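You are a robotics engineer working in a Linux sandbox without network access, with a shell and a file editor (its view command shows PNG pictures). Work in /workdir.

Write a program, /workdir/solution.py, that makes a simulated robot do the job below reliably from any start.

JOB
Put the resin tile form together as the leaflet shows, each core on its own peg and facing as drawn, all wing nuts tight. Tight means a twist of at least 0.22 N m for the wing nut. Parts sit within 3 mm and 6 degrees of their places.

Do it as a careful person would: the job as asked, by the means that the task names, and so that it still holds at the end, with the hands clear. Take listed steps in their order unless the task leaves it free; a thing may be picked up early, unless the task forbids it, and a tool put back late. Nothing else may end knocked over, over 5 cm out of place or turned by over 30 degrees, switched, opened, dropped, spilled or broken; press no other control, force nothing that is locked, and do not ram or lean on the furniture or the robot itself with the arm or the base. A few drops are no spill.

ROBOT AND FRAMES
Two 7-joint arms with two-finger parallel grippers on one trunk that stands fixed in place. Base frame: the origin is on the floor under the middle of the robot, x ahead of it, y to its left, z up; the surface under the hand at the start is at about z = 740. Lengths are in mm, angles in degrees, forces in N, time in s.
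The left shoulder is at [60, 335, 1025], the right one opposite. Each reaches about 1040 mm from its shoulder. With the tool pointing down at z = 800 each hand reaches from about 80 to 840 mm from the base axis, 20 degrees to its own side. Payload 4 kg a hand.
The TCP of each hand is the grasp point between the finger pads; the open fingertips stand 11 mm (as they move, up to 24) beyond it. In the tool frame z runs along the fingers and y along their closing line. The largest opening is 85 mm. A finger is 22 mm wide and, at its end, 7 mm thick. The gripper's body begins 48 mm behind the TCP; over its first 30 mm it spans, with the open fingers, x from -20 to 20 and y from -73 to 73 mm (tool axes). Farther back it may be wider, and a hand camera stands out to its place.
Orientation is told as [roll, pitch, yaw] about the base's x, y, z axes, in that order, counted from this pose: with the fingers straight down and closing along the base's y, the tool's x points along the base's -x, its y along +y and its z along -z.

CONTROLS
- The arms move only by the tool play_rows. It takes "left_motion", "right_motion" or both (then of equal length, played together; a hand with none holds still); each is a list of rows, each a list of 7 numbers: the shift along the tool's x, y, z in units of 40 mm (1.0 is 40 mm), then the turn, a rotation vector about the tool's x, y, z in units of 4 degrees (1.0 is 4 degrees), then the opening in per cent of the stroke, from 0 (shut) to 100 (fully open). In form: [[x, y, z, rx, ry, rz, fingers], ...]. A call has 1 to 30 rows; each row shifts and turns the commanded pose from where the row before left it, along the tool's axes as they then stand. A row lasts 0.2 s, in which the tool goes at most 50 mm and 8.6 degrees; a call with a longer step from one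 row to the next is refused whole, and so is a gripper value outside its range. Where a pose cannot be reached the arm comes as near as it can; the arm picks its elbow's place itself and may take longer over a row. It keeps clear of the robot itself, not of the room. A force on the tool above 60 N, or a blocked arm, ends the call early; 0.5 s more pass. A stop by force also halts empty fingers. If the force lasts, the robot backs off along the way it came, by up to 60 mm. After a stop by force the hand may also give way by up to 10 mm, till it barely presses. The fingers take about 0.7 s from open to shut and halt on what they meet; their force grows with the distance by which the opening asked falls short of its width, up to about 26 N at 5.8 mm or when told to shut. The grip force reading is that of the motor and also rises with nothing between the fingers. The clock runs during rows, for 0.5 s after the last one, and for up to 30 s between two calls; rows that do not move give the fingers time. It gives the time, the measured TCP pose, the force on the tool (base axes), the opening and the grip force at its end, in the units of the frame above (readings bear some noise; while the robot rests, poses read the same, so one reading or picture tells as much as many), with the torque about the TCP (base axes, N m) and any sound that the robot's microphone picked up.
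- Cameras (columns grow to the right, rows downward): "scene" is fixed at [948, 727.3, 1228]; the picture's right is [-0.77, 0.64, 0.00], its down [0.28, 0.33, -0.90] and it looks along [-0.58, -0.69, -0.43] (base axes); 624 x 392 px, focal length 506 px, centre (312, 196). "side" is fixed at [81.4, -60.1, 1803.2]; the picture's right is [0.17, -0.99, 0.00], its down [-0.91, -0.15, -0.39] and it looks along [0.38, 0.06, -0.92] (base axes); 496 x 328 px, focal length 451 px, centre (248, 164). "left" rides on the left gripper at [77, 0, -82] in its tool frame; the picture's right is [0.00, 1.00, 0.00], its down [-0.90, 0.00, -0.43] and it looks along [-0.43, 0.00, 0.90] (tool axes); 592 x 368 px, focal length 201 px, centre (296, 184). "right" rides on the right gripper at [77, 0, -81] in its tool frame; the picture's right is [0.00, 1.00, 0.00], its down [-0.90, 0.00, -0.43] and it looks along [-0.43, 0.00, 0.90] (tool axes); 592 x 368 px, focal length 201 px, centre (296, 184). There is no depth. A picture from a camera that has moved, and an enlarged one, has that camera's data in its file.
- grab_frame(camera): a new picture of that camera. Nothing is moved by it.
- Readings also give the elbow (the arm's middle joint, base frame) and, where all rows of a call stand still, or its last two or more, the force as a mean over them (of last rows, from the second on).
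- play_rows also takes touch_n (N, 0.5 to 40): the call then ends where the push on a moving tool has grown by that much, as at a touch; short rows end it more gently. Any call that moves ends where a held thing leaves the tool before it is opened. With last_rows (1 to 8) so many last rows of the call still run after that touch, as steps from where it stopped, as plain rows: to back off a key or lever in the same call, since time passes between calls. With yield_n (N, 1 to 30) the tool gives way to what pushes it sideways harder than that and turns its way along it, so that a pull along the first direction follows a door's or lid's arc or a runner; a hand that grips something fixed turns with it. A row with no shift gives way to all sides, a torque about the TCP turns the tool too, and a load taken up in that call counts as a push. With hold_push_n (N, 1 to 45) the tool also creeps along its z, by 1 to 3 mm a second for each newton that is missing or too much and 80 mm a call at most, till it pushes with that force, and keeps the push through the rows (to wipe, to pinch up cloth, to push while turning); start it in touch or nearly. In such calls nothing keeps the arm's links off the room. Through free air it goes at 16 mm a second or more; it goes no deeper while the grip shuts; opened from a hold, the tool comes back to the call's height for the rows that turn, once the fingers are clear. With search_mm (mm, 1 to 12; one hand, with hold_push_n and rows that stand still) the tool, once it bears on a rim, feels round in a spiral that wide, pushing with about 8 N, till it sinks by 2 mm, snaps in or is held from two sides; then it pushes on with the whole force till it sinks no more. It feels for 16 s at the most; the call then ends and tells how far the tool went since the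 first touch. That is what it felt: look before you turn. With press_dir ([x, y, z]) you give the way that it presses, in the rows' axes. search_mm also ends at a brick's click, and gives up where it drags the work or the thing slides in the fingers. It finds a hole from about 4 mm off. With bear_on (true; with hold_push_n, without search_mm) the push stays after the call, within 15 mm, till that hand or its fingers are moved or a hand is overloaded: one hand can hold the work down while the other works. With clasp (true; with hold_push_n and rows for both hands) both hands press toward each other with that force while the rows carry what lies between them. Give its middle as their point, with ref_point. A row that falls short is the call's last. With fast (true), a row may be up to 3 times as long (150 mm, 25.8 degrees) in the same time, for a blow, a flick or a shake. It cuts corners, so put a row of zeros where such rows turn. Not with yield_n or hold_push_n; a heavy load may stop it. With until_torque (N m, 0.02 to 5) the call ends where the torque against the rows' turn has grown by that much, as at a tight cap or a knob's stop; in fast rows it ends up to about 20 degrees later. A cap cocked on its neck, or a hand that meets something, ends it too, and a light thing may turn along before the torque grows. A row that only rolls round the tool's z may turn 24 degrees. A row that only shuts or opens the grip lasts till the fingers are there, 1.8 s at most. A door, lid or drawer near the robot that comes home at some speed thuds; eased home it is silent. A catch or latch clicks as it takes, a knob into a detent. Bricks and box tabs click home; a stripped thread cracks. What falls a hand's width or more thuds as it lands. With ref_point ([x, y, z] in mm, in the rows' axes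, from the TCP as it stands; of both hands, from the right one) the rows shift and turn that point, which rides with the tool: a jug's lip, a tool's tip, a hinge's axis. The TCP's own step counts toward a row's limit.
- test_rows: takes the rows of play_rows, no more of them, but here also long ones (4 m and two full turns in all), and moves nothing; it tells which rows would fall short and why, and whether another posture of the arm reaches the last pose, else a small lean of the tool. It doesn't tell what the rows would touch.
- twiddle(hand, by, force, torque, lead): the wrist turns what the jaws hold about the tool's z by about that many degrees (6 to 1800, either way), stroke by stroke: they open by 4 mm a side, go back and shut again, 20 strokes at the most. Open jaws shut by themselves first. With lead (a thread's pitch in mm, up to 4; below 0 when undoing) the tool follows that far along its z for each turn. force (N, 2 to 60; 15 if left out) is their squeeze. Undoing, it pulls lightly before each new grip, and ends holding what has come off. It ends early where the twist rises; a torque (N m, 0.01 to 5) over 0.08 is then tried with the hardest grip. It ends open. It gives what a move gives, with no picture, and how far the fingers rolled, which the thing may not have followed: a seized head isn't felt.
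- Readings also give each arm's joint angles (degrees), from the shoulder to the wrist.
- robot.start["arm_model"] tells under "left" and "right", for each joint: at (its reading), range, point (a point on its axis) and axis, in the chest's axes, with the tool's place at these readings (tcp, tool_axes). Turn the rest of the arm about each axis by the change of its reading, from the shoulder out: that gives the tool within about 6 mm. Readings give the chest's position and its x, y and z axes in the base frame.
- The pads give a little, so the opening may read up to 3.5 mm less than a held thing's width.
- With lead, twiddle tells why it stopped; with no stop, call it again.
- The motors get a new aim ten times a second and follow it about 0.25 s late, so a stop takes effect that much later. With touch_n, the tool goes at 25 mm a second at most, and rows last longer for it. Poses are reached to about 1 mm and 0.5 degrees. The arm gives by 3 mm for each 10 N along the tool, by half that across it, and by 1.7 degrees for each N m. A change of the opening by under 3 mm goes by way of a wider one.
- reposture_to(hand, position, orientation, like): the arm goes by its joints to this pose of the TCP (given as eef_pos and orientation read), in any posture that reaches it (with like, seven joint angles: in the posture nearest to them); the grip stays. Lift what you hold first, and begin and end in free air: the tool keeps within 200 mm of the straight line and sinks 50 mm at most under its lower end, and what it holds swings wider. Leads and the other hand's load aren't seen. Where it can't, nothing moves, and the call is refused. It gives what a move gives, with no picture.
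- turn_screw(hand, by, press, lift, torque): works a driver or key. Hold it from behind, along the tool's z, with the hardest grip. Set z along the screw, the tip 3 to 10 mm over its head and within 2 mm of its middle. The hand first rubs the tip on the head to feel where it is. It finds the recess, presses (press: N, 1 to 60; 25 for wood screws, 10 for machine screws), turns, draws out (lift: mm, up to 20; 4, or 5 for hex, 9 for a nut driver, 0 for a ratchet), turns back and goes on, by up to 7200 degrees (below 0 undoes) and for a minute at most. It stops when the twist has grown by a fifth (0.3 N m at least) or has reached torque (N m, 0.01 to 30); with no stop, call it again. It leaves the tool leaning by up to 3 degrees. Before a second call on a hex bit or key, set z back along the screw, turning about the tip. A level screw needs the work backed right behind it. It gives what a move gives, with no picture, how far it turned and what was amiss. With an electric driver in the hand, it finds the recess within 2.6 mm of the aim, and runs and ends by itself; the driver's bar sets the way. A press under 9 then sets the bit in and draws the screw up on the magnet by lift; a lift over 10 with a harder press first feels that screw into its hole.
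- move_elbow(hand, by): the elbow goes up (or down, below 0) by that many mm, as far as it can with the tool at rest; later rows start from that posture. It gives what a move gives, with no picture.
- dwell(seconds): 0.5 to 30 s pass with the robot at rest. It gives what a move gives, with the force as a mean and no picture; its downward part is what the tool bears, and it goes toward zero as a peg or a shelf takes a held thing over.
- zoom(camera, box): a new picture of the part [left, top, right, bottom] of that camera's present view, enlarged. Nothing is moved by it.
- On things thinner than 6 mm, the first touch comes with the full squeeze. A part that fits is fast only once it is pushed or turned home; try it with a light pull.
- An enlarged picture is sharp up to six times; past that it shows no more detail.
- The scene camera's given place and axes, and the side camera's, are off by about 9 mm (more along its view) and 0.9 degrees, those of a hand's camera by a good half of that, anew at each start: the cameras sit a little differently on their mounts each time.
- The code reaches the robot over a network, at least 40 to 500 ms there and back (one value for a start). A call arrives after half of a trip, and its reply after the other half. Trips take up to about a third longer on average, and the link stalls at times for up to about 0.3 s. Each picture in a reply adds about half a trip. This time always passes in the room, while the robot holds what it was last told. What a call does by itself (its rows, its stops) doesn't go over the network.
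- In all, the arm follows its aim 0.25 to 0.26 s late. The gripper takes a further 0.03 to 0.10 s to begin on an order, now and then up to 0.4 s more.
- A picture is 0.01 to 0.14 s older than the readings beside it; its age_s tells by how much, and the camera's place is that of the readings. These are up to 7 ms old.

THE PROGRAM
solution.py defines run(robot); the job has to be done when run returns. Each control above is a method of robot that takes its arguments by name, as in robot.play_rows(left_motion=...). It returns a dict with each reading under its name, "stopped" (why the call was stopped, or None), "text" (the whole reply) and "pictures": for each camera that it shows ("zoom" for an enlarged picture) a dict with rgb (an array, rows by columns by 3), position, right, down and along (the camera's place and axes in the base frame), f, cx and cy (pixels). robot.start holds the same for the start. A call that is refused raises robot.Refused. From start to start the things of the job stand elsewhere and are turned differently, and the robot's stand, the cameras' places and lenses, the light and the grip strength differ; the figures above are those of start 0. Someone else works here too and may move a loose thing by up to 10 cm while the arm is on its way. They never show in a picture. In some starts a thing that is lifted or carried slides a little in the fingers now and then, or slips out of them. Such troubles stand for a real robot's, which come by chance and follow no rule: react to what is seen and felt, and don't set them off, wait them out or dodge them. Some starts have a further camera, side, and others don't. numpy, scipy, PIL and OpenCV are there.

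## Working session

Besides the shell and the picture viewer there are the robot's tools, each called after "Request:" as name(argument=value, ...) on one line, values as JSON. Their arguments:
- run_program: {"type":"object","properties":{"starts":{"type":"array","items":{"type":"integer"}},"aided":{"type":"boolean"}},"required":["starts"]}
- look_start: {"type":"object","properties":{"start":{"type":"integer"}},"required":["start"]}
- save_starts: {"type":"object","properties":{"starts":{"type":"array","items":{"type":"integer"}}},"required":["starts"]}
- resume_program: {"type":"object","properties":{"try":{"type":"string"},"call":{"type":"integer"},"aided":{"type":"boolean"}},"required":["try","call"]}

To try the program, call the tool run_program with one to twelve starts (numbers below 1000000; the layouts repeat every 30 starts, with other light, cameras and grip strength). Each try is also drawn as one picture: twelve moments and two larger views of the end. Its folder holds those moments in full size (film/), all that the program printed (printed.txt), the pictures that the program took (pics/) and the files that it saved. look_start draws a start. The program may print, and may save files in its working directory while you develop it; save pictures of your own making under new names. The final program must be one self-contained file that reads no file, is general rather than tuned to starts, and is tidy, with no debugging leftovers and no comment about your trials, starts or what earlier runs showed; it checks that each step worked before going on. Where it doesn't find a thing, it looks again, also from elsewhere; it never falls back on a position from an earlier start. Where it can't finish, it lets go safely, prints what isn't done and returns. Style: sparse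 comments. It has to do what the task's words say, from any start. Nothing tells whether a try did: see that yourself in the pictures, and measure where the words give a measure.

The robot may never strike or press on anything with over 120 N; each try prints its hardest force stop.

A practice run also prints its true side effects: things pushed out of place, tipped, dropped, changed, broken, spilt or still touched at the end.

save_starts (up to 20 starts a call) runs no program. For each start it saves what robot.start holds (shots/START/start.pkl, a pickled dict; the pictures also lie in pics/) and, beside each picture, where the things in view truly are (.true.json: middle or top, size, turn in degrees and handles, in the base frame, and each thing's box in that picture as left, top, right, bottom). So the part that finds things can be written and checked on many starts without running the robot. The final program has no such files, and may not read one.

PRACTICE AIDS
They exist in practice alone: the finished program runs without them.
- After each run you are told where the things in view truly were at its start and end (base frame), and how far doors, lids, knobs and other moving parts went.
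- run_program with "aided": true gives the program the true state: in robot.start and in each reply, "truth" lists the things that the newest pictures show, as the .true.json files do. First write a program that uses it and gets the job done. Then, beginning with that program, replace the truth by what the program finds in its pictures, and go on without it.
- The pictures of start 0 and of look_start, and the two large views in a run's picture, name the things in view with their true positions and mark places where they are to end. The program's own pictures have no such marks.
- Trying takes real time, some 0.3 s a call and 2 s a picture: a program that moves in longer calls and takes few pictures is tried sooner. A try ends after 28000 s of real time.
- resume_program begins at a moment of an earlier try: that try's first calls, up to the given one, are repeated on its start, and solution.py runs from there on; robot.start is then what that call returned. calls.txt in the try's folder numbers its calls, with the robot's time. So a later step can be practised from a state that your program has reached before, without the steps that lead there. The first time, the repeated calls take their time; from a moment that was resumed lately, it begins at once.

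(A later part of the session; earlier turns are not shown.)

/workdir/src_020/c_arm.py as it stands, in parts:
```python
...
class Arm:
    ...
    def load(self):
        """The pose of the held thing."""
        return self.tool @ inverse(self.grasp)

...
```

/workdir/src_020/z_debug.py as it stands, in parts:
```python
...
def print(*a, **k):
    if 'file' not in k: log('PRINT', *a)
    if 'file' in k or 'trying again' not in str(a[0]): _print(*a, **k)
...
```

Request:
run_program(starts=[95,96,90,91,92,93,94,97,98,99], aided=true)

```text
start 95: the program ran to its end; ended at 2442 s after 1289 calls; force stops 0; side effects: none; picture: runs/020_start95/film.png
truly, at the start (base frame, mm): floor liner middle [642.0, 265.0, 766.0], turned 0.0 degrees; grooved wall middle [642.0, 145.0, 772.0], turned 0.0 degrees; clamp bar middle [517.0, 48.0, 760.0], turned -24.0 degrees; grooved wall middle [642.0, 197.0, 772.0], turned 0.0 degrees; clamp bar middle [681.0, 379.0, 756.0], turned 111.0 degrees; divider middle [737.0, -255.0, 768.0], turned -90.0 degrees; divider middle [737.0, -297.0, 768.0], turned -90.0 degrees; divider middle [737.0, -339.0, 768.0], turned -90.0 degrees; divider middle [737.0, -381.0, 768.0], turned -90.0 degrees; divider middle [737.0, -423.0, 768.0], turned -90.0 degrees; red triangle core middle [768.0, -213.0, 775.0], turned 57.0 degrees; green round core middle [506.0, -38.0, 775.0], turned 75.0 degrees; yellow diamond core middle [499.0, -509.0, 760.0], turned -82.0 degrees; blue cross core middle [800.0, -136.0, 775.0], turned -21.0 degrees; wing nut middle [813.0, -411.0, 752.0], turned 27.0 degrees; wing nut middle [572.0, -254.0, 764.0], turned -73.0 degrees
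truly, at the end (base frame, mm): floor liner middle [661.0, -51.0, 774.0], turned 90.0 degrees; grooved wall middle [697.0, -50.0, 787.0], turned 90.0 degrees; clamp bar middle [660.0, 67.0, 809.0], turned 90.0 degrees; grooved wall middle [624.0, -49.0, 787.0], turned -90.0 degrees; clamp bar middle [660.0, -167.0, 809.0], turned 90.0 degrees; divider middle [660.0, 51.0, 791.0], turned -90.0 degrees; divider middle [660.0, 1.0, 791.0], turned -90.0 degrees; divider middle [660.0, -49.0, 791.0], turned -90.0 degrees; divider middle [660.0, -99.0, 791.0], turned -90.0 degrees; divider middle [660.0, -149.0, 791.0], turned -90.0 degrees; red triangle core middle [660.0, 23.0, 798.0], turned -90.0 degrees; green round core middle [661.0, -25.0, 798.0], turned 91.0 degrees; yellow diamond core middle [660.0, -76.0, 798.0], turned 90.0 degrees; blue cross core middle [660.0, -125.0, 798.0], turned 90.0 degrees; wing nut middle [625.0, -167.0, 823.0], turned 178.0 degrees; wing nut middle [625.0, 67.0, 823.0], turned -14.0 degrees
The form is put together and the wing nuts are tight.

start 96: the program ran to its end; ended at 2182 s after 1010 calls; force stops 0; side effects: none; picture: runs/020_start96/film.png
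truly, at the start (base frame, mm): floor liner middle [492.0, 265.0, 766.0], turned 0.0 degrees; grooved wall middle [492.0, 145.0, 772.0], turned 0.0 degrees; clamp bar middle [664.0, 246.0, 757.0], turned -138.0 degrees; grooved wall middle [383.0, -82.0, 772.0], turned 100.0 degrees; clamp bar middle [586.0, 426.0, 745.0], turned -115.0 degrees; divider middle [587.0, -255.0, 768.0], turned -90.0 degrees; divider middle [587.0, -297.0, 768.0], turned -90.0 degrees; divider middle [587.0, -339.0, 768.0], turned -90.0 degrees; divider middle [587.0, -381.0, 768.0], turned -90.0 degrees; divider middle [587.0, -423.0, 768.0], turned -90.0 degrees; red triangle core middle [685.0, -436.0, 760.0], turned 68.0 degrees; green round core middle [360.0, -259.0, 775.0], turned 145.0 degrees; yellow diamond core middle [568.0, -521.0, 760.0], turned 28.0 degrees; blue cross core middle [516.0, -433.0, 775.0], turned -66.0 degrees; wing nut middle [355.0, -530.0, 749.0], turned 131.0 degrees; wing nut middle [372.0, -329.0, 764.0], turned -166.0 degrees
truly, at the end (base frame, mm): floor liner middle [512.0, -51.0, 774.0], turned -90.0 degrees; grooved wall middle [476.0, -51.0, 787.0], turned -90.0 degrees; clamp bar middle [512.0, 66.0, 809.0], turned 90.0 degrees; grooved wall middle [549.0, -51.0, 787.0], turned 90.0 degrees; clamp bar middle [514.0, -168.0, 809.0], turned 90.0 degrees; divider middle [512.0, 49.0, 791.0], turned -90.0 degrees; divider middle [513.0, -1.0, 791.0], turned -90.0 degrees; divider middle [513.0, -51.0, 791.0], turned 90.0 degrees; divider middle [514.0, -101.0, 791.0], turned -91.0 degrees; divider middle [514.0, -152.0, 791.0], turned -90.0 degrees; red triangle core middle [513.0, 22.0, 798.0], turned -90.0 degrees; green round core middle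 [514.0, -25.0, 798.0], turned -90.0 degrees; yellow diamond core middle [514.0, -75.0, 798.0], turned -91.0 degrees; blue cross core middle [514.0, -125.0, 798.0], turned 90.0 degrees; wing nut middle [477.0, -167.0, 823.0], turned -162.0 degrees; wing nut middle [477.0, 67.0, 823.0], turned -159.0 degrees
The form is put together and the wing nuts are tight.

start 90: the program ran to its end; ended at 2087 s after 1150 calls; force stops 0; side effects: none; picture: runs/020_start90/film.png
truly, at the start (base frame, mm): floor liner middle [442.0, 315.0, 766.0], turned 0.0 degrees; grooved wall middle [442.0, 195.0, 772.0], turned 0.0 degrees; clamp bar middle [354.0, 425.0, 758.0], turned 61.0 degrees; grooved wall middle [442.0, 247.0, 772.0], turned 0.0 degrees; clamp bar middle [620.0, 294.0, 745.0], turned 6.0 degrees; divider middle [537.0, -205.0, 768.0], turned -90.0 degrees; divider middle [537.0, -247.0, 768.0], turned -90.0 degrees; divider middle [537.0, -289.0, 768.0], turned -90.0 degrees; divider middle [537.0, -331.0, 768.0], turned -90.0 degrees; divider middle [537.0, -373.0, 768.0], turned -90.0 degrees; red triangle core middle [424.0, -456.0, 760.0], turned 162.0 degrees; green round core middle [590.0, 37.0, 775.0], turned -147.0 degrees; yellow diamond core middle [620.0, -302.0, 760.0], turned 128.0 degrees; blue cross core middle [306.0, -271.0, 775.0], turned -19.0 degrees; wing nut middle [325.0, -457.0, 749.0], turned -52.0 degrees; wing nut middle [525.0, -439.0, 746.0], turned -152.0 degrees
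truly, at the end (base frame, mm): floor liner middle [462.0, -1.0, 774.0], turned -90.0 degrees; grooved wall middle [499.0, 0.0, 787.0], turned 90.0 degrees; clamp bar middle [463.0, -117.0, 809.0], turned 90.0 degrees; grooved wall middle [427.0, -2.0, 787.0], turned -90.0 degrees; clamp bar middle [462.0, 117.0, 809.0], turned -90.0 degrees; divider middle [464.0, 99.0, 791.0], turned -90.0 degrees; divider middle [464.0, 49.0, 791.0], turned -90.0 degrees; divider middle [462.0, -1.0, 791.0], turned 90.0 degrees; divider middle [464.0, -52.0, 791.0], turned -89.0 degrees; divider middle [464.0, -101.0, 791.0], turned -88.0 degrees; red triangle core middle [462.0, 71.0, 798.0], turned -90.0 degrees; green round core middle [463.0, 24.0, 798.0], turned -178.0 degrees; yellow diamond core middle [463.0, -26.0, 798.0], turned 1.0 degrees; blue cross core middle [463.0, -76.0, 798.0], turned 0.0 degrees; wing nut middle [499.0, -118.0, 823.0], turned -23.0 degrees; wing nut middle [427.0, -118.0, 823.0], turned -65.0 degrees
The form is put together and the wing nuts are tight.

start 91: the program ran to its end; ended at 2625 s after 1242 calls; force stops 0; side effects: none; picture: runs/020_start91/film.png
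truly, at the start (base frame, mm): floor liner middle [592.0, 365.0, 766.0], turned 0.0 degrees; grooved wall middle [644.0, 527.0, 757.0], turned 170.0 degrees; clamp bar middle [464.0, 133.0, 760.0], turned -109.0 degrees; grooved wall middle [705.0, 298.0, 772.0], turned -7.0 degrees; clamp bar middle [695.0, 242.0, 760.0], turned 99.0 degrees; divider middle [687.0, -155.0, 768.0], turned -90.0 degrees; divider middle [687.0, -197.0, 768.0], turned -90.0 degrees; divider middle [687.0, -239.0, 768.0], turned -90.0 degrees; divider middle [687.0, -281.0, 768.0], turned -90.0 degrees; divider middle [687.0, -323.0, 768.0], turned -90.0 degrees; red triangle core middle [449.0, -96.0, 775.0], turned -122.0 degrees; green round core middle [493.0, -144.0, 775.0], turned -156.0 degrees; yellow diamond core middle [418.0, -394.0, 760.0], turned -61.0 degrees; blue cross core middle [436.0, -259.0, 775.0], turned -147.0 degrees; wing nut middle [495.0, -415.0, 749.0], turned -95.0 degrees; wing nut middle [618.0, -239.0, 764.0], turned -155.0 degrees
truly, at the end (base frame, mm): floor liner middle [612.0, 50.0, 774.0], turned -90.0 degrees; grooved wall middle [575.0, 49.0, 787.0], turned -90.0 degrees; clamp bar middle [610.0, -66.0, 809.0], turned 90.0 degrees; grooved wall middle [648.0, 49.0, 787.0], turned 90.0 degrees; clamp bar middle [611.0, 166.0, 809.0], turned 90.0 degrees; divider middle [613.0, 150.0, 791.0], turned -90.0 degrees; divider middle [611.0, 99.0, 791.0], turned -91.0 degrees; divider middle [612.0, 48.0, 791.0], turned -90.0 degrees; divider middle [612.0, -1.0, 791.0], turned -91.0 degrees; divider middle [612.0, -52.0, 791.0], turned -91.0 degrees; red triangle core middle [611.0, 122.0, 798.0], turned -91.0 degrees; green round core middle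 [612.0, 74.0, 798.0], turned 1.0 degrees; yellow diamond core middle [612.0, 24.0, 798.0], turned 0.0 degrees; blue cross core middle [610.0, -26.0, 798.0], turned 0.0 degrees; wing nut middle [647.0, -67.0, 823.0], turned -36.0 degrees; wing nut middle [648.0, 167.0, 823.0], turned 175.0 degrees
The form is put together and the wing nuts are tight.

start 92: the program ran to its end; ended at 2391 s after 1340 calls; force stops 0; side effects: none; picture: runs/020_start92/film.png
truly, at the start (base frame, mm): floor liner middle [492.0, 365.0, 766.0], turned 0.0 degrees; grooved wall middle [492.0, 245.0, 772.0], turned 0.0 degrees; clamp bar middle [486.0, 473.0, 759.0], turned -159.0 degrees; grooved wall middle [379.0, 73.0, 772.0], turned -81.0 degrees; clamp bar middle [610.0, 525.0, 745.0], turned 49.0 degrees; divider middle [587.0, -155.0, 768.0], turned -90.0 degrees; divider middle [587.0, -197.0, 768.0], turned -90.0 degrees; divider middle [587.0, -239.0, 768.0], turned -90.0 degrees; divider middle [587.0, -281.0, 768.0], turned -90.0 degrees; divider middle [587.0, -323.0, 768.0], turned -90.0 degrees; red triangle core middle [627.0, -27.0, 775.0], turned 39.0 degrees; green round core middle [356.0, -119.0, 775.0], turned 179.0 degrees; yellow diamond core middle [424.0, -245.0, 775.0], turned -166.0 degrees; blue cross core middle [350.0, -369.0, 775.0], turned 144.0 degrees; wing nut middle [458.0, -439.0, 749.0], turned 98.0 degrees; wing nut middle [414.0, -407.0, 749.0], turned 178.0 degrees
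truly, at the end (base frame, mm): floor liner middle [512.0, 50.0, 779.0], turned -90.0 degrees; grooved wall middle [478.0, 50.0, 795.0], turned -90.0 degrees; clamp bar middle [516.0, 166.0, 814.0], turned -91.0 degrees; grooved wall middle [550.0, 50.0, 789.0], turned 90.0 degrees; clamp bar middle [514.0, -69.0, 814.0], turned 90.0 degrees; divider middle [513.0, 150.0, 796.0], turned -90.0 degrees; divider middle [513.0, 101.0, 796.0], turned -90.0 degrees; divider middle [514.0, 50.0, 796.0], turned -90.0 degrees; divider middle [514.0, 1.0, 808.0], turned -90.0 degrees; divider middle [516.0, -50.0, 796.0], turned 90.0 degrees; red triangle core middle [533.0, 122.0, 806.0], turned -68.0 degrees; green round core middle [622.0, 98.0, 768.0], turned -90.0 degrees; yellow diamond core middle [530.0, 32.0, 806.0], turned -45.0 degrees; blue cross core middle [667.0, 27.0, 762.0], turned 1.0 degrees; wing nut middle [552.0, 166.0, 825.0], turned 39.0 degrees; wing nut middle [552.0, -68.0, 825.0], turned 55.0 degrees
Stopped: a wing nut could not be put in its place
Not done: 1 x wing nut.

start 93: the program ran to its end; ended at 2266 s after 1203 calls; force stops 0; side effects: none; picture: runs/020_start93/film.png
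truly, at the start (base frame, mm): floor liner middle [542.0, 315.0, 766.0], turned 0.0 degrees; grooved wall middle [542.0, 195.0, 772.0], turned 0.0 degrees; clamp bar middle [632.0, 459.0, 745.0], turned 107.0 degrees; grooved wall middle [542.0, 247.0, 772.0], turned 0.0 degrees; clamp bar middle [488.0, 405.0, 760.0], turned -105.0 degrees; divider middle [637.0, -205.0, 768.0], turned -90.0 degrees; divider middle [637.0, -247.0, 768.0], turned -90.0 degrees; divider middle [637.0, -289.0, 768.0], turned -90.0 degrees; divider middle [637.0, -331.0, 768.0], turned -90.0 degrees; divider middle [637.0, -373.0, 768.0], turned -90.0 degrees; red triangle core middle [715.0, -38.0, 760.0], turned -108.0 degrees; green round core middle [650.0, -468.0, 760.0], turned 176.0 degrees; yellow diamond core middle [572.0, -350.0, 775.0], turned 77.0 degrees; blue cross core middle [421.0, -231.0, 775.0], turned 97.0 degrees; wing nut middle [728.0, -291.0, 749.0], turned 50.0 degrees; wing nut middle [372.0, -331.0, 749.0], turned 66.0 degrees
truly, at the end (base frame, mm): floor liner middle [561.0, -1.0, 774.0], turned -90.0 degrees; grooved wall middle [599.0, 0.0, 787.0], turned 89.0 degrees; clamp bar middle [561.0, -117.0, 809.0], turned -92.0 degrees; grooved wall middle [526.0, 1.0, 787.0], turned -90.0 degrees; clamp bar middle [562.0, 116.0, 809.0], turned -91.0 degrees; divider middle [564.0, 100.0, 791.0], turned 89.0 degrees; divider middle [563.0, 50.0, 791.0], turned -91.0 degrees; divider middle [563.0, 0.0, 791.0], turned -91.0 degrees; divider middle [562.0, -50.0, 791.0], turned -91.0 degrees; divider middle [563.0, -99.0, 791.0], turned -90.0 degrees; red triangle core middle [562.0, 71.0, 798.0], turned -91.0 degrees; green round core middle [563.0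, 24.0, 798.0], turned -91.0 degrees; yellow diamond core middle [561.0, -26.0, 798.0], turned 89.0 degrees; blue cross core middle [562.0, -76.0, 798.0], turned 180.0 degrees; wing nut middle [597.0, -118.0, 823.0], turned 179.0 degrees; wing nut middle [525.0, -117.0, 823.0], turned 4.0 degrees
The form is put together and the wing nuts are tight.

start 94: the program ran to its end; ended at 2795 s after 1344 calls; force stops 0; side effects: none; picture: runs/020_start94/film.png
truly, at the start (base frame, mm): floor liner middle [492.0, 315.0, 766.0], turned 0.0 degrees; grooved wall middle [492.0, 195.0, 772.0], turned 0.0 degrees; clamp bar middle [478.0, 455.0, 754.0], turned -14.0 degrees; grooved wall middle [492.0, 247.0, 772.0], turned 0.0 degrees; clamp bar middle [668.0, 335.0, 745.0], turned 5.0 degrees; divider middle [587.0, -205.0, 768.0], turned -90.0 degrees; divider middle [587.0, -247.0, 768.0], turned -90.0 degrees; divider middle [587.0, -289.0, 768.0], turned -90.0 degrees; divider middle [587.0, -331.0, 768.0], turned -90.0 degrees; divider middle [587.0, -373.0, 768.0], turned -90.0 degrees; red triangle core middle [600.0, -131.0, 775.0], turned 165.0 degrees; green round core middle [681.0, -460.0, 753.0], turned -179.0 degrees; yellow diamond core middle [315.0, -385.0, 760.0], turned 58.0 degrees; blue cross core middle [355.0, -479.0, 760.0], turned -174.0 degrees; wing nut middle [471.0, -271.0, 764.0], turned 155.0 degrees; wing nut middle [602.0, -53.0, 764.0], turned 126.0 degrees
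truly, at the end (base frame, mm): floor liner middle [512.0, -1.0, 774.0], turned -91.0 degrees; grooved wall middle [549.0, -1.0, 787.0], turned 90.0 degrees; clamp bar middle [512.0, -117.0, 809.0], turned 91.0 degrees; grooved wall middle [476.0, 0.0, 787.0], turned -90.0 degrees; clamp bar middle [513.0, 117.0, 809.0], turned -90.0 degrees; divider middle [514.0, 99.0, 791.0], turned 89.0 degrees; divider middle [512.0, 49.0, 791.0], turned 89.0 degrees; divider middle [513.0, -1.0, 791.0], turned -91.0 degrees; divider middle [511.0, -51.0, 791.0], turned 89.0 degrees; divider middle [513.0, -99.0, 791.0], turned -91.0 degrees; red triangle core middle [513.0, 72.0, 798.0], turned -91.0 degrees; green round core middle [511.0, 25.0, 798.0], turned -90.0 degrees; yellow diamond core middle [511.0, -26.0, 798.0], turned -1.0 degrees; blue cross core middle [512.0, -76.0, 798.0], turned 90.0 degrees; wing nut middle [476.0, 117.0, 823.0], turned 173.0 degrees; wing nut middle [548.0, 116.0, 823.0], turned 55.0 degrees
The form is put together and the wing nuts are tight.

start 97: the program ran to its end; ended at 2416 s after 1270 calls; force stops 0; side effects: none; picture: runs/020_start97/film.png
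truly, at the start (base frame, mm): floor liner middle [492.0, 315.0, 766.0], turned 0.0 degrees; grooved wall middle [540.0, 182.0, 772.0], turned -5.0 degrees; clamp bar middle [676.0, 318.0, 753.0], turned -20.0 degrees; grooved wall middle [556.0, 453.0, 757.0], turned 167.0 degrees; clamp bar middle [342.0, 313.0, 760.0], turned -178.0 degrees; divider middle [587.0, -205.0, 768.0], turned -90.0 degrees; divider middle [587.0, -247.0, 768.0], turned -90.0 degrees; divider middle [587.0, -289.0, 768.0], turned -90.0 degrees; divider middle [587.0, -331.0, 768.0], turned -90.0 degrees; divider middle [587.0, -373.0, 768.0], turned -90.0 degrees; red triangle core middle [417.0, -454.0, 760.0], turned -119.0 degrees; green round core middle [668.0, 25.0, 760.0], turned -160.0 degrees; yellow diamond core middle [354.0, -433.0, 760.0], turned 39.0 degrees; blue cross core middle [440.0, -239.0, 775.0], turned -32.0 degrees; wing nut middle [516.0, -258.0, 764.0], turned -3.0 degrees; wing nut middle [635.0, -154.0, 764.0], turned -170.0 degrees
truly, at the end (base frame, mm): floor liner middle [512.0, 1.0, 774.0], turned -90.0 degrees; grooved wall middle [548.0, 1.0, 787.0], turned 90.0 degrees; clamp bar middle [512.0, 118.0, 809.0], turned 90.0 degrees; grooved wall middle [475.0, 2.0, 787.0], turned -90.0 degrees; clamp bar middle [511.0, -115.0, 809.0], turned 90.0 degrees; divider middle [512.0, 102.0, 791.0], turned 90.0 degrees; divider middle [512.0, 52.0, 791.0], turned -90.0 degrees; divider middle [512.0, 2.0, 791.0], turned -90.0 degrees; divider middle [511.0, -48.0, 791.0], turned -91.0 degrees; divider middle [511.0, -98.0, 791.0], turned -91.0 degrees; red triangle core middle [512.0, 73.0, 798.0], turned -90.0 degrees; green round core middle [511.0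, 26.0, 798.0], turned -89.0 degrees; yellow diamond core middle [511.0, -24.0, 798.0], turned 90.0 degrees; blue cross core middle [511.0, -74.0, 798.0], turned 0.0 degrees; wing nut middle [476.0, 118.0, 823.0], turned 169.0 degrees; wing nut middle [548.0, 118.0, 823.0], turned -9.0 degrees
The form is put together and the wing nuts are tight.

start 98: the program ran to its end; ended at 2365 s after 1080 calls; force stops 0; side effects: none; picture: runs/020_start98/film.png
truly, at the start (base frame, mm): floor liner middle [542.0, 365.0, 766.0], turned 0.0 degrees; grooved wall middle [542.0, 245.0, 772.0], turned 0.0 degrees; clamp bar middle [437.0, 514.0, 745.0], turned 75.0 degrees; grooved wall middle [542.0, 297.0, 772.0], turned 0.0 degrees; clamp bar middle [535.0, 455.0, 760.0], turned -23.0 degrees; divider middle [637.0, -155.0, 768.0], turned -90.0 degrees; divider middle [637.0, -197.0, 768.0], turned -90.0 degrees; divider middle [637.0, -239.0, 768.0], turned -90.0 degrees; divider middle [637.0, -281.0, 768.0], turned -90.0 degrees; divider middle [637.0, -323.0, 768.0], turned -90.0 degrees; red triangle core middle [658.0, -15.0, 775.0], turned -157.0 degrees; green round core middle [407.0, 50.0, 775.0], turned -170.0 degrees; yellow diamond core middle [671.0, -401.0, 760.0], turned -159.0 degrees; blue cross core middle [376.0, -400.0, 760.0], turned 120.0 degrees; wing nut middle [719.0, -358.0, 746.0], turned -112.0 degrees; wing nut middle [411.0, -201.0, 764.0], turned 149.0 degrees
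truly, at the end (base frame, mm): floor liner middle [562.0, 48.0, 774.0], turned -90.0 degrees; grooved wall middle [598.0, 49.0, 787.0], turned 90.0 degrees; clamp bar middle [563.0, -67.0, 809.0], turned 90.0 degrees; grooved wall middle [525.0, 48.0, 787.0], turned -90.0 degrees; clamp bar middle [561.0, 165.0, 809.0], turned 90.0 degrees; divider middle [563.0, 149.0, 791.0], turned 90.0 degrees; divider middle [561.0, 99.0, 791.0], turned -90.0 degrees; divider middle [563.0, 48.0, 791.0], turned -89.0 degrees; divider middle [563.0, -2.0, 791.0], turned -90.0 degrees; divider middle [563.0, -52.0, 791.0], turned -89.0 degrees; red triangle core middle [562.0, 121.0, 798.0], turned -90.0 degrees; green round core middle [562.0, 74.0, 798.0], turned -179.0 degrees; yellow diamond core middle [562.0, 23.0, 798.0], turned -90.0 degrees; blue cross core middle [562.0, -27.0, 798.0], turned 180.0 degrees; wing nut middle [598.0, -68.0, 823.0], turned -34.0 degrees; wing nut middle [598.0, 166.0, 823.0], turned -61.0 degrees
The form is put together and the wing nuts are tight.

start 99: the program ran to its end; ended at 1870 s after 1023 calls; force stops 0; side effects: none; picture: runs/020_start99/film.png
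truly, at the start (base frame, mm): floor liner middle [542.0, 415.0, 766.0], turned 0.0 degrees; grooved wall middle [670.0, 109.0, 772.0], turned -97.0 degrees; clamp bar middle [455.0, 572.0, 745.0], turned 55.0 degrees; grooved wall middle [542.0, 347.0, 772.0], turned 0.0 degrees; clamp bar middle [651.0, 526.0, 759.0], turned 171.0 degrees; divider middle [637.0, -105.0, 768.0], turned -90.0 degrees; divider middle [637.0, -147.0, 768.0], turned -90.0 degrees; divider middle [637.0, -189.0, 768.0], turned -90.0 degrees; divider middle [637.0, -231.0, 768.0], turned -90.0 degrees; divider middle [637.0, -273.0, 768.0], turned -90.0 degrees; red triangle core middle [527.0, -114.0, 775.0], turned -35.0 degrees; green round core middle [383.0, 121.0, 775.0], turned 70.0 degrees; yellow diamond core middle [471.0, -342.0, 760.0], turned 123.0 degrees; blue cross core middle [408.0, -78.0, 775.0], turned 79.0 degrees; wing nut middle [722.0, -266.0, 749.0], turned 151.0 degrees; wing nut middle [592.0, -312.0, 764.0], turned -65.0 degrees
truly, at the end (base frame, mm): floor liner middle [561.0, 100.0, 774.0], turned -90.0 degrees; grooved wall middle [598.0, 100.0, 787.0], turned 90.0 degrees; clamp bar middle [561.0, -18.0, 809.0], turned 90.0 degrees; grooved wall middle [525.0, 101.0, 787.0], turned -90.0 degrees; clamp bar middle [562.0, 216.0, 809.0], turned -91.0 degrees; divider middle [563.0, 200.0, 791.0], turned 90.0 degrees; divider middle [562.0, 150.0, 791.0], turned 90.0 degrees; divider middle [560.0, 100.0, 791.0], turned -91.0 degrees; divider middle [561.0, 51.0, 791.0], turned -90.0 degrees; divider middle [561.0, 1.0, 791.0], turned 90.0 degrees; red triangle core middle [563.0, 172.0, 798.0], turned -91.0 degrees; green round core middle [563.0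, 125.0, 798.0], turned -1.0 degrees; yellow diamond core middle [561.0, 75.0, 798.0], turned 179.0 degrees; blue cross core middle [561.0, 25.0, 798.0], turned 179.0 degrees; wing nut middle [525.0, -17.0, 823.0], turned -101.0 degrees; wing nut middle [527.0, 217.0, 823.0], turned 83.0 degrees
The form is put together and the wing nuts are tight.
```

```bash
cd /workdir; grep -n "=====\|PRINT\|SOUND\|hub missed\| nut " runs/020_start92/log.txt | grep -v located | grep -v found | tail -70 | cut -c1-190
```

```text
1059:1947 ===== wing nut [-36.00 -117.00 53.00] 3
1065:1956   locate wing nut 14 (0.81/198 0.81/184 0.80/184 0.50/73 0.47/68 0.30/-1)
1087:1999 ===== wing nut [-36.00 -117.00 53.00] 4
1093:2006   locate wing nut 14 (0.29/-2 0.14/-51 0.13/-61 0.13/-61 0.09/-80 0.07/-86)
1095:2006   locate wing nut 14 (0.34/4 0.29/-2 0.27/-6 0.14/-51 0.14/-51 0.13/-61 0.13/-61 0.13/-61 0.13/-61 0.09/-80 0.09/-80 0.07/-86 0.07/-86)
1102:2018   locate wing nut 115 (0.29/-2 0.21/-8 0.18/-9 0.06/-22 0.07/-71 0.09/-73 0.08/-76)
1104:2018   locate wing nut 115 (0.42/13 0.33/3 0.33/2 0.29/-2 0.21/-8 0.18/-9 0.19/-16 0.06/-22 0.07/-71 0.07/-71 0.09/-73 0.09/-73 0.08/-76 0.08/-76)
1111:2031   locate wing nut 14 (0.22/-24 0.23/-27 0.22/-29 0.18/-42 0.09/-68)
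1113:2031   locate wing nut 14 (0.31/4 0.26/-10 0.25/-17 0.24/-22 0.22/-24 0.23/-27 0.22/-29 0.18/-42 0.09/-68 0.09/-68)
1115:2031 PRINT wing nut: a wing nut is not where it was; trying again
1116:2031 ===== wing nut [-36.00 -117.00 53.00] 5
1160:2107   candidate wing nut [539.6 360.5 755.1]^[1.4 73.2]-104.1 0.67 40.09
1161:2107   candidate wing nut [657.8 19.1 763.9]^[-102.2 20.5]167.2 0.30 1.35
1162:2107   candidate wing nut [296.2 -538.5 742.8]^[-2.4 -87.1]-158.3 0.26 -3.44
1163:2107   candidate wing nut [561.2 -276.1 766.8]^[-96.5 0.0]164.9 0.27 -17.82
1164:2107   candidate wing nut [607.1 -191.9 765.4]^[-105.6 3.0]166.3 0.25 -30.53
1165:2107   candidate wing nut [560.4 -285.1 763.7]^[81.0 -1.5]17.2 0.23 -36.52
1166:2107 PRINT wing nut: it is nowhere to be seen; trying again
1167:2107 ===== wing nut [-36.00 -117.00 53.00] 6
1213:2186   candidate wing nut [439.1 379.1 755.6]v[-3 68]100 0.37 13.24
1214:2186   candidate wing nut [559.7 -158.3 754.1]^[102.8 -1.5]50.3 0.38 9.66
1215:2186   candidate wing nut [538.6 374.9 756.2]^[84.1 -5.6]-61.2 0.35 11.09
1216:2186   candidate wing nut [650.6 26.1 766.3]^[9.0 40.1]101.1 0.31 3.76
1217:2186   candidate wing nut [438.1 353.5 755.9]^[-93.5 4.2]-113.3 0.27 -8.38
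1218:2186   candidate wing nut [649.0 35.4 764.5]v[7 50]107 0.21 -53.55
1219:2186 PRINT wing nut: it is nowhere to be seen; trying again
1220:2186 ===== wing nut [-36.00 -117.00 53.00] 7
1267:2268   candidate wing nut [650.7 27.7 768.4]^[3.7 87.7]80.4 0.33 14.12
1269:2268   candidate wing nut [600.5 -192.2 763.0]^[-100.8 4.7]123.3 0.30 -1.55
1270:2268   candidate wing nut [683.0 25.2 753.2]^[-0.3 -98.3]-83.1 0.28 -11.81
1271:2268   candidate wing nut [560.4 -244.2 762.2]^[76.9 0.8]4.3 0.25 -21.01
1272:2268   candidate wing nut [560.9 -192.0 762.9]^[-100.3 2.0]177.2 0.22 -34.47
1273:2268   candidate wing nut [684.3 28.1 748.8]v[70 7]49 0.19 -56.47
1283:2282   locate wing nut 14 (0.30/-1 0.27/-8 0.23/-24)
1285:2282   locate wing nut 14 (0.30/-1 0.27/-8 0.28/-9 0.26/-13 0.25/-16 0.24/-20 0.23/-24)
1298:2301   locate wing nut 115 (0.32/5 0.35/5)
1300:2301   locate wing nut 115 (0.32/5 0.32/5 0.35/5 0.29/-1 0.19/-5)
1302:2301 PRINT wing nut: a wing nut is not where it was; trying again
1303:2301 ===== wing nut [-36.00 -117.00 53.00] 8
1352:2382   candidate wing nut [650.0 25.5 770.1]^[10.9 13.1]102.4 0.28 -7.58
1353:2382   candidate wing nut [447.5 379.6 757.8]^[-5.3 78.6]176.6 0.26 -9.99
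1354:2382   candidate wing nut [614.8 -318.3 754.5]^[-93.9 0.5]121.5 0.18 -21.34
1355:2382   candidate wing nut [560.6 -160.4 763.9]^[93.0 -5.6]13.0 0.25 -18.17
1356:2382   candidate wing nut [649.8 24.7 765.7]v[-53 -43]-101 0.24 -22.12
1357:2382   candidate wing nut [559.0 -319.5 768.1]^[-72.2 -0.5]-144.8 0.19 -57.11
1358:2382 PRINT wing nut: it is nowhere to be seen; trying again
1359:2382 ===== wing nut [-36.00 -117.00 53.00] 9
1360:2382 PRINT wing nut: it is nowhere to be seen; trying again
1361:2382 ===== wing nut [-36.00 -117.00 53.00] 10
1362:2382 PRINT wing nut: it is nowhere to be seen; trying again
1363:2382 ===== wing nut [-36.00 -117.00 53.00] 11
1364:2382 PRINT wing nut: it is nowhere to be seen; trying again
1365:2382 ===== wing nut [-36.00 -117.00 53.00] 12
1366:2382 PRINT wing nut: it is nowhere to be seen; trying again
1367:2382 ===== wing nut [-36.00 -117.00 53.00] 13
1368:2382 PRINT wing nut: it is nowhere to be seen; trying again
1369:2382 ===== wing nut [-36.00 -117.00 53.00] 14
1370:2382 PRINT wing nut: it is nowhere to be seen; trying again
1371:2382 ===== wing nut [-36.00 -117.00 53.00] 15
1372:2382 PRINT wing nut: it is nowhere to be seen; trying again
1373:2382 ===== wing nut [-36.00 -117.00 53.00] 16
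1374:2382 PRINT wing nut: it is nowhere to be seen; trying again
1375:2382 ===== wing nut [-36.00 -117.00 53.00] 17
1376:2382 PRINT wing nut: it is nowhere to be seen; trying again
1377:2382 ===== wing nut [-36.00 -117.00 53.00] 18
1378:2382 PRINT wing nut: it is nowhere to be seen; trying again
1379:2382 ===== wing nut [-36.00 -117.00 53.00] 19
1380:2382 PRINT wing nut: it is nowhere to be seen; trying again
1381:2382 PRINT Stopped: a wing nut could not be put in its place
1384:2390 PRINT Not done: 1 x wing nut.
```

View /workdir/runs/020_start92/film.png

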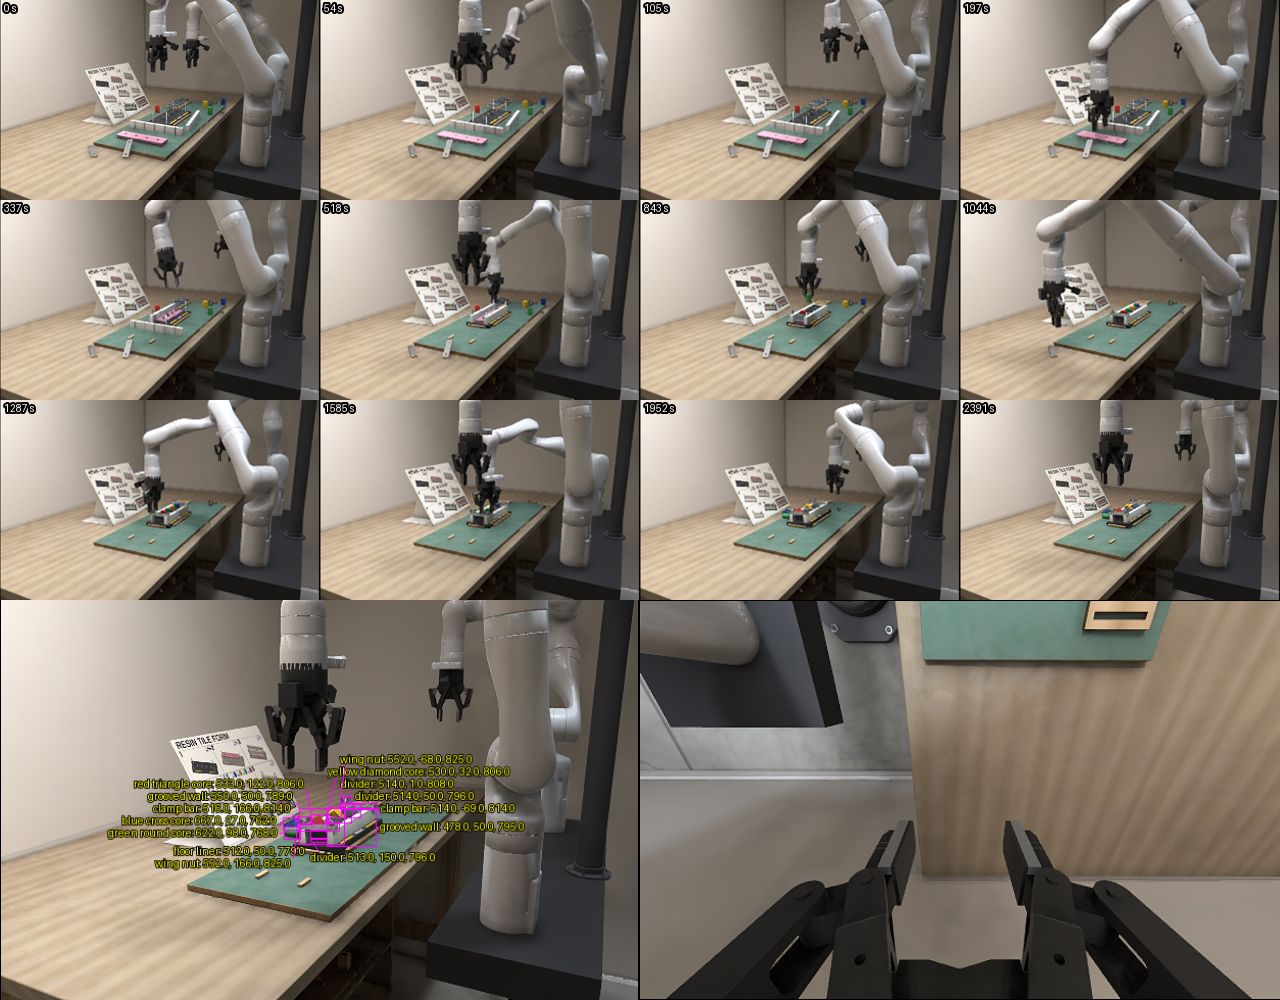

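```bash
cd /workdir; awk '$1>=1640 && $1<=1960' runs/020_start92/log.txt | grep -vE "elbow \[|candidate|settle|bearings|  locate |^left|^right|force on the tool changed" | cut -c1-210 | tail -95
```

```text
1640 located wing nut [413.5 -407.3 749.1]^[-0.0 0.0]-2.4 0.72 moved (1.32 1.42) true[0.5 0.3 -0.1]y178t0 #98
1640 plan right 2.66 0 grasp [0.0 0.0 18.8]v[-0 -0]-90 33.60 tool [413.5 -407.3 767.9]v[-0 0]-92
1640   travel right [413.5 -407.3 807.9]v[-0 0]-92 9 0 True 0
1645 last look 0.75 (0.05 0.17) true[0.5 0.2 -0.1]y178t0 #99
1651 gripped 33.70 33.60 [0.4 -1.4 1.8]^[-0.1 -0.1]-0.1 F[-0.2 -0.6 -0.6]T[0.01 0.02 -0.02]
1653   travel right [546.8 -67.1 874.4]v[-0 0]-90 22 0 True 0
1659 in hand 33.70 0.79 [1.1 -0.9 0.4][-0.0 0.1 0.0] | slid 0.80 [1.7 -0.9 -0.4][-0.1 0.3 0.1] true[2.3 -0.0 -0.7]y-180t1  #100
1659 goal 2 0.00 [547.8 -67.0 840.2]v[-0 -0]-30
1659   travel right [547.8 -67.0 873.2]v[-0 -0]-30 13 0 True 0
1667 lowered True at [0.1 -1.2 12.7]^[-0.2 0.2]0.0 F[-0.1 -0.1 1.3]T[-0.02 0.03 0.00]
1670 thread [0.2 -0.8 12.8]^[-0.2 -0.2]-90.3 F[-1.7 -0.9 3.9]T[0.01 0.02 0.03] None
1675   stop call 905 stopped in row 3 (right hand): it sank and bears again, or is held from two sides; the commanded pose is now the measured one
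1675 searched [0.9 1.0 5.2]^[-0.4 0.1]-89.9 F[-0.4 -1.0 -1.4]T[-0.01 0.02 -0.04] stopped in row 3 (right hand): it sank and bears again, or is held from two sides; the commanded pose is now the measured one
1678 thread [1.0 -0.5 4.8]^[-0.0 0.3]-180.0 F[2.1 -0.3 4.8]T[-0.09 0.08 0.06] None
1681 confirm 0.80 [-0.2 0.8 4.8]^[-0.0 0.3]-179.7 true[1.1 0.2 1.4]y60t0 #101
1681   travel right [546.8 -67.4 870.7]v[0 -0]-120 12 0 True 0
1694 stroke 0 122.50 14.00 [1.0 1.2 17.7]v[0 -0]60 F[-0.4 1.4 0.4]T[0.03 -0.11 0.01] [271.00 -87.00 1298.00]
1704 stroke 1 135.20 14.30 [0.4 -0.1 16.9]v[0 0]60 F[2.8 0.2 0.2]T[0.02 -0.03 0.01] [295.00 -147.00 1321.00]
1715 stroke 2 134.10 14.40 [0.0 -0.5 18.6]v[0 0]60 F[-2.6 -1.5 -0.6]T[-0.02 -0.04 0.05] [292.00 -138.00 1320.00]
1725 stroke 3 136.10 14.40 [0.5 0.7 17.6]v[0 -0]59 F[3.8 1.9 0.1]T[0.06 -0.13 0.03] [292.00 -145.00 1322.00]
1735 stroke 4 136.90 14.50 [0.5 0.3 17.5]v[0 -0]59 F[2.7 0.8 -0.6]T[-0.02 0.04 0.06] [295.00 -145.00 1323.00]
1747 stroke 5 134.60 14.30 [0.6 -0.4 17.8]v[0 0]59 F[-0.1 0.7 -0.5]T[-0.03 -0.01 -0.03] [291.00 -140.00 1318.00]
1758 stroke 6 137.80 14.30 [0.3 0.2 17.5]v[0 0]59 F[3.4 1.1 0.4]T[0.06 -0.12 0.02] [296.00 -149.00 1323.00]
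1768 stroke 7 137.60 14.20 [0.5 0.5 17.7]v[0 0]58 F[2.9 3.5 1.0]T[0.03 -0.08 -0.02] [297.00 -150.00 1321.00]
1778 stroke 8 137.20 14.70 [0.4 0.4 18.2]v[0 -0]58 F[2.5 2.7 -1.0]T[0.02 -0.07 0.03] [293.00 -144.00 1319.00]
1789 stroke 9 137.10 14.50 [0.0 -0.2 16.9]v[0 -0]57 F[3.3 -1.7 -0.5]T[0.02 0.01 0.04] [290.00 -139.00 1320.00]
1798 stroke 10 135.90 14.30 [0.0 -0.2 17.8]v[0 0]57 F[1.7 0.6 0.3]T[0.08 -0.10 0.01] [289.00 -132.00 1322.00]
1807   stop call 967 stopped in row 8 (right hand): the torque grew by the amount asked; the commanded pose is now the measured one
1817   stop call 968 stopped in row 29 (right hand): the torque grew by the amount asked; the commanded pose is now the measured one
1817  slow 113.70 85.20 14.70 True -0.01 F[0.1 0.8 0.0]T[0.02 0.03 0.09]
1818   stop call 969 stopped in row 2 (right hand): the torque grew by the amount asked; the commanded pose is now the measured one
1818  slow 114.20 84.60 14.70 True -0.01 F[-0.2 1.0 0.0]T[0.03 -0.02 -0.11]
1818 stroke 11 114.20 14.70 [0.3 -0.5 17.9]v[0 0]85 F[-0.2 1.0 0.0]T[0.03 -0.02 -0.11] [302.00 -162.00 1326.00]
1822   travel right [505.3 -142.5 924.7]v[0 -0]-180 12 0 True 0
1826   travel right [443.8 -32.8 924.7]v[0 -0]-150 8 0 True 0
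1829 located wing nut [546.2 -67.7 823.1]^[-0.0 0.0]109.3 0.64 moved (0.68 24.68) true[0.8 -0.3 -0.1]y110t0 #102
1829 nut True [-0.6 -0.2 0.3]^[-0.0 -0.0]109.3
1829 ===== wing nut [-36.00 -117.00 53.00] 0
1829   travel right [395.8 -511.1 873.4]v[4 15]-180 15 0 True 0
1836   travel right [342.1 -369.4 888.1]v[0 -0]-165 9 0 True 0
1839 located wing nut [457.4 -439.1 749.1]^[0.0 0.0]-82.5 0.76 moved (0.62 1.67) true[0.6 0.1 -0.1]y98t0 #103
1839 plan right 2.38 0 grasp [0.0 0.0 18.8]v[-0 -0]-90 33.60 tool [457.4 -439.1 767.9]v[0 0]-173
1839   travel right [457.4 -439.1 807.9]v[0 0]-173 9 0 True 0
1844 last look 0.73 (0.10 0.13) true[0.5 0.0 -0.1]y98t0 #104
1851 gripped 33.60 33.60 [-1.4 -0.6 0.6]^[0.0 0.1]-0.2 F[-0.4 -0.5 0.8]T[0.01 0.02 -0.01]
1852   travel right [475.5 -68.7 875.6]v[0 0]-60 22 0 True 0
1858 in hand 33.60 0.77 [1.3 -1.0 0.9][0.0 0.2 -0.0] | slid 0.78 [1.8 -1.0 0.3][0.0 0.5 -0.0] true[1.4 0.3 -0.1]y-150t0  #105
1858 goal 1 0.00 [477.5 -68.0 841.9]v[-0 -0]-30
1858   travel right [477.5 -68.0 874.9]v[-0 -0]-30 9 0 True 0
1865 lowered True at [0.1 -0.3 12.3]^[-0.2 0.1]-0.0 F[0.4 0.1 -0.5]T[-0.03 0.02 -0.03]
1868 thread [4.8 -0.1 5.3]^[-0.2 -0.6]-89.9 F[0.8 4.9 3.4]T[0.05 -0.05 0.01] None
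1872 confirm 0.24 [4.6 1.3 5.3]^[-0.2 -0.6]-87.2 true[2.0 -5.1 10.9]y154t20 #106
1872 ===== wing nut [-36.00 -117.00 53.00] 1
1872   travel right [371.7 -117.6 945.7]v[-8 13]150 13 0 True 0
1876   travel right [420.9 17.1 933.6]v[0 -0]-180 9 0 True 0
1879 located wing nut [479.3 -63.7 827.7]^[4.7 -9.4]-21.2 0.37 moved (2.08 13.16) true[-1.3 -4.3 11.3]y154t20 #107
1879 plan left 2.35 0 grasp [0.0 0.0 18.8]v[-0 -0]90 33.60 tool [476.2 -65.2 846.2]v[5 -9]69
1879   travel right [380.0 -480.0 1030.0]v[0 -0]-90 16 0 True 0
1889   travel left [469.7 -68.5 885.5]v[5 -9]69 17 0 True 0
1894   resync left [5.7 5.4 -1.7]^[-0.0 0.2]0.1
1894 last look 0.28 (0.02 0.24) true[-1.3 -4.3 11.3]y154t20 #108
1894 PRINT wing nut: it seems to have been moved; trying again
1894 ===== wing nut [-36.00 -117.00 53.00] 2
1894   travel left [488.0 -73.4 935.1]v[0 -0]75 7 0 True 0
1897   travel left [505.4 64.1 914.5]v[-15 14]60 8 0 True 0
1900 located wing nut [478.3 -64.0 828.0]^[5.9 -8.9]-21.4 0.35 moved (1.00 1.34) true[-0.3 -4.0 11.0]y154t20 #109
1900 plan left 2.36 0 grasp [-0.0 -0.0 18.8]v[0 -0]90 33.60 tool [475.4 -65.9 846.4]v[6 -9]69
1900   travel left [469.3 -70.0 885.7]v[6 -9]69 8 0 True 0
1908 last look 0.30 (0.05 0.21) true[-0.3 -4.0 11.0]y154t20 #110
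1915 gripped 33.10 33.60 [0.8 -0.1 -1.0]^[-0.2 -0.0]-0.1 F[1.2 -0.7 1.4]T[-0.03 -0.01 -0.04]
1917   travel left [475.5 -67.1 877.2]v[-0 0]-150 25 0 True 0
1923 in hand 33.10 0.14 [-0.3 -0.0 -0.1][-0.0 -0.0 0.0] | slid 0.80 [1.8 -1.8 -11.2][16.7 3.9 5.9] true[2.9 -2.5 -10.8]y-66t17 TAKEN[1.6 -1.8 -10.9][16.2 3.8 5.6] #111
1923   travel left [438.2 -171.4 832.4]v[1 1]-114 10 0 True 0
1929 in hand 33.10 0.81 [0.1 -0.0 -0.2][-0.0 -0.1 -0.0] | slid 0.81 [0.6 0.0 -0.7][0.0 -0.6 0.0] true[0.9 -0.4 -0.3]y-30t18  #112
1929 put down [-75.0 -220.0 5.9]^[11.6 13.8]150.0 [438.2 -171.5 784.4]v[1 1]-114 6.87
1929   travel left [438.2 -171.5 812.4]v[1 1]-114 6 0 True 0
1937 lowered False at [-0.8 -0.6 -2.7]^[0.3 -0.1]-0.1 F[-0.1 -0.5 -0.8]T[0.00 -0.05 0.00]
1940   travel left [412.8 -24.9 950.1]v[17 -11]180 12 0 True 0
1943   travel left [426.2 150.9 939.4]v[-11 -17]165 9 0 True 0
1947 form [0.1 1.3 0.0]^[-0.0 -0.0]0.1 0.64 #113
1947 ===== wing nut [-36.00 -117.00 53.00] 3
1947   travel left [471.4 -186.2 869.6]v[0 -0]60 14 0 True 0
1952   travel left [528.2 -107.4 885.0]v[12 -16]-30 13 0 True 0
1956 located wing nut [435.0 -168.4 764.1]^[0.0 0.0]149.5 0.81 moved (2.23 0.35) true[0.0 0.4 -0.1]y-30t0 #114
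1956 plan left 2.23 3 grasp [-0.0 -0.0 18.8]v[0 -0]-90 33.60 tool [435.0 -168.4 782.9]v[0 0]60
1956   travel left [435.0 -168.4 822.9]v[0 0]60 13 0 True 0
```

```bash
cd /workdir; python - <<'E'
import pickle,glob,numpy as np
for n in range(84,120):
    try: d=pickle.load(open(f'runs/020_start92/d{n:03d}.pkl','rb'))
    except: continue
    print(n,d['what'],' '.join(f"{t['name'].split()[0][:5]}{np.round(t['centre']).astype(int).tolist()}t{t['tilt']}" for t in d['truth'] if any(k in t['name'] for k in ('liner','green','blue'))))
E
sed -n '/^97[0-9]\|^98[0-9]\|^99[0-9]\|^10[0-4][0-9]/p' runs/020_start92/calls.txt | head -5; head -3 runs/020_start92/calls.txt
```

```text
84 last look floor[511, 51, 774]t0 green[511, 75, 798]t0 blue[512, -25, 798]t0
85 in hand floor[511, 51, 774]t0 green[511, 75, 798]t0 blue[512, -25, 798]t0
86 located floor[511, 51, 774]t0 green[511, 75, 798]t0 blue[512, -25, 798]t0
87 last look floor[511, 51, 774]t0 green[511, 75, 798]t0 blue[512, -25, 798]t0
88 in hand floor[511, 51, 774]t0 green[511, 75, 798]t0 blue[512, -25, 798]t0
89 confirm floor[511, 51, 774]t0 green[511, 74, 798]t0 blue[512, -26, 798]t0
90 located floor[510, 51, 774]t0 green[511, 74, 798]t0 blue[511, -26, 798]t0
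91 located floor[510, 51, 774]t0 green[511, 74, 798]t0 blue[511, -26, 798]t0
92 located floor[510, 51, 774]t0 green[511, 74, 798]t0 blue[511, -26, 798]t0
93 last look floor[510, 51, 774]t0 green[511, 74, 798]t0 blue[511, -26, 798]t0
94 in hand floor[510, 51, 774]t0 green[511, 74, 798]t0 blue[511, -26, 798]t0
95 confirm floor[510, 51, 774]t0 green[511, 74, 798]t0 blue[511, -26, 798]t0
96 located floor[510, 50, 774]t0 green[511, 74, 798]t0 blue[511, -26, 798]t0
97 located floor[510, 50, 774]t0 green[511, 74, 798]t0 blue[511, -26, 798]t0
98 located floor[510, 50, 774]t0 green[511, 74, 798]t0 blue[511, -26, 798]t0
99 last look floor[510, 50, 774]t0 green[511, 74, 798]t0 blue[511, -26, 798]t0
100 in hand floor[510, 50, 774]t0 green[511, 74, 798]t0 blue[511, -26, 798]t0
101 confirm floor[510, 51, 774]t0 green[511, 74, 798]t0 blue[511, -26, 798]t0
102 located floor[510, 50, 774]t0 green[511, 74, 798]t0 blue[511, -26, 798]t0
103 located floor[510, 50, 774]t0 green[511, 74, 798]t0 blue[511, -26, 798]t0
104 last look floor[510, 50, 774]t0 green[511, 74, 798]t0 blue[511, -26, 798]t0
105 in hand floor[510, 50, 774]t0 green[511, 74, 798]t0 blue[511, -26, 798]t0
106 confirm floor[512, 50, 779]t5 green[622, 98, 768]t90 blue[667, 27, 762]t122
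107 located floor[512, 50, 779]t5 green[622, 98, 768]t90 blue[667, 27, 762]t122
108 last look floor[512, 50, 779]t5 green[622, 98, 768]t90 blue[667, 27, 762]t122
109 located floor[512, 50, 779]t5 green[622, 98, 768]t90 blue[667, 27, 762]t122
110 last look floor[512, 50, 779]t5 green[622, 98, 768]t90 blue[667, 27, 762]t122
111 in hand floor[512, 50, 779]t5 green[622, 98, 768]t90 blue[667, 27, 762]t122
112 in hand floor[512, 50, 779]t5 green[622, 98, 768]t90 blue[667, 27, 762]t122
113 form floor[512, 50, 779]t5 green[622, 98, 768]t90 blue[667, 27, 762]t122
114 located floor[512, 50, 779]t5 green[622, 98, 768]t90 blue[667, 27, 762]t122
115 last look floor[512, 50, 779]t5 green[622, 98, 768]t90 blue[667, 27, 762]t122
116 in hand floor[512, 50, 779]t5 green[622, 98, 768]t90 blue[667, 27, 762]t122
117 confirm floor[512, 50, 779]t5 green[622, 98, 768]t90 blue[667, 27, 762]t122
118 NOT located floor[512, 50, 779]t5 green[622, 98, 768]t90 blue[667, 27, 762]t122
119 located floor[512, 50, 779]t5 green[622, 98, 768]t90 blue[667, 27, 762]t122
970 1819.6 s play_rows
971 1820.5 s play_rows
972 1822.1 s play_rows
973 1822.6 s test_rows
974 1825.8 s play_rows
1 0.2 s test_rows
2 3.3 s play_rows
3 3.6 s test_rows
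```

```bash
cd /workdir; python - <<'E'
import cv2,numpy as np
r='/workdir/runs/020_start92/'
ims=[cv2.imread(r+f'd{n}.jpg') for n in (105,106,107,113)]
cv2.imwrite('/workdir/tmp/v.jpg',np.vstack([np.hstack(ims[:2]),ims[2],ims[3]]))
E
awk '$2>=1857 && $2<=1873' runs/020_start92/calls.txt | tr '\n' ';'; awk '$1>=1858 && $1<=1872' runs/020_start92/log.txt | cut -c1-220; grep -c SOUND runs/*/log.txt | grep -v ":0" | head -3; ls runs/020_start92 | grep -v "^d[0-9]"
```

```text
993 1857.6 s play_rows;994 1857.7 s zoom;995 1858.4 s test_rows;996 1861.0 s play_rows;997 1862.8 s play_rows;998 1865.4 s play_rows;999 1868.5 s play_rows;1000 1870.0 s play_rows;1001 1871.6 s play_rows;1002 1871.8 s zoom;1003 1872.6 s test_rows;1858     elbow [353.00 -323.00 1330.00] [3.00 44.00 -50.00 92.00 37.00 62.00 57.00] [215.00 59.00 -64.00 49.00] off 0.70
1858 in hand 33.60 0.77 [1.3 -1.0 0.9][0.0 0.2 -0.0] | slid 0.78 [1.8 -1.0 0.3][0.0 0.5 -0.0] true[1.4 0.3 -0.1]y-150t0  #105
1858 goal 1 0.00 [477.5 -68.0 841.9]v[-0 -0]-30
1858   travel right [477.5 -68.0 874.9]v[-0 -0]-30 9 0 True 0
1861     elbow [369.00 -337.00 1308.00] [-0.00 48.00 -58.00 91.00 44.00 66.00 82.00] [213.00 59.00 -94.00 49.00] off 0.63
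1863   bearings [1.8 -1.7 0.0]^[-0.2 0.2]0.0
1865   stop call 998 stopped in row 9 (right hand): the force on the tool changed by as much as was asked; the commanded pose now lies on the row's line, as far along as the tool got
1865 lowered True at [0.1 -0.3 12.3]^[-0.2 0.1]-0.0 F[0.4 0.1 -0.5]T[-0.03 0.02 -0.03]
1868 thread [4.8 -0.1 5.3]^[-0.2 -0.6]-89.9 F[0.8 4.9 3.4]T[0.05 -0.05 0.01] None
1872 confirm 0.24 [4.6 1.3 5.3]^[-0.2 -0.6]-87.2 true[2.0 -5.1 10.9]y154t20 #106
1872 ===== wing nut [-36.00 -117.00 53.00] 1
1872   travel right [371.7 -117.6 945.7]v[-8 13]150 13 0 True 0
runs/013_start1/log.txt:2
runs/013_start4/log.txt:2
runs/014_start10/log.txt:1
calls.txt
film
film.png
log.txt
pics
printed.txt
scan003.pkl
scan121.pkl
scan122.pkl
scan123.pkl
scan126.pkl
solution.py
```

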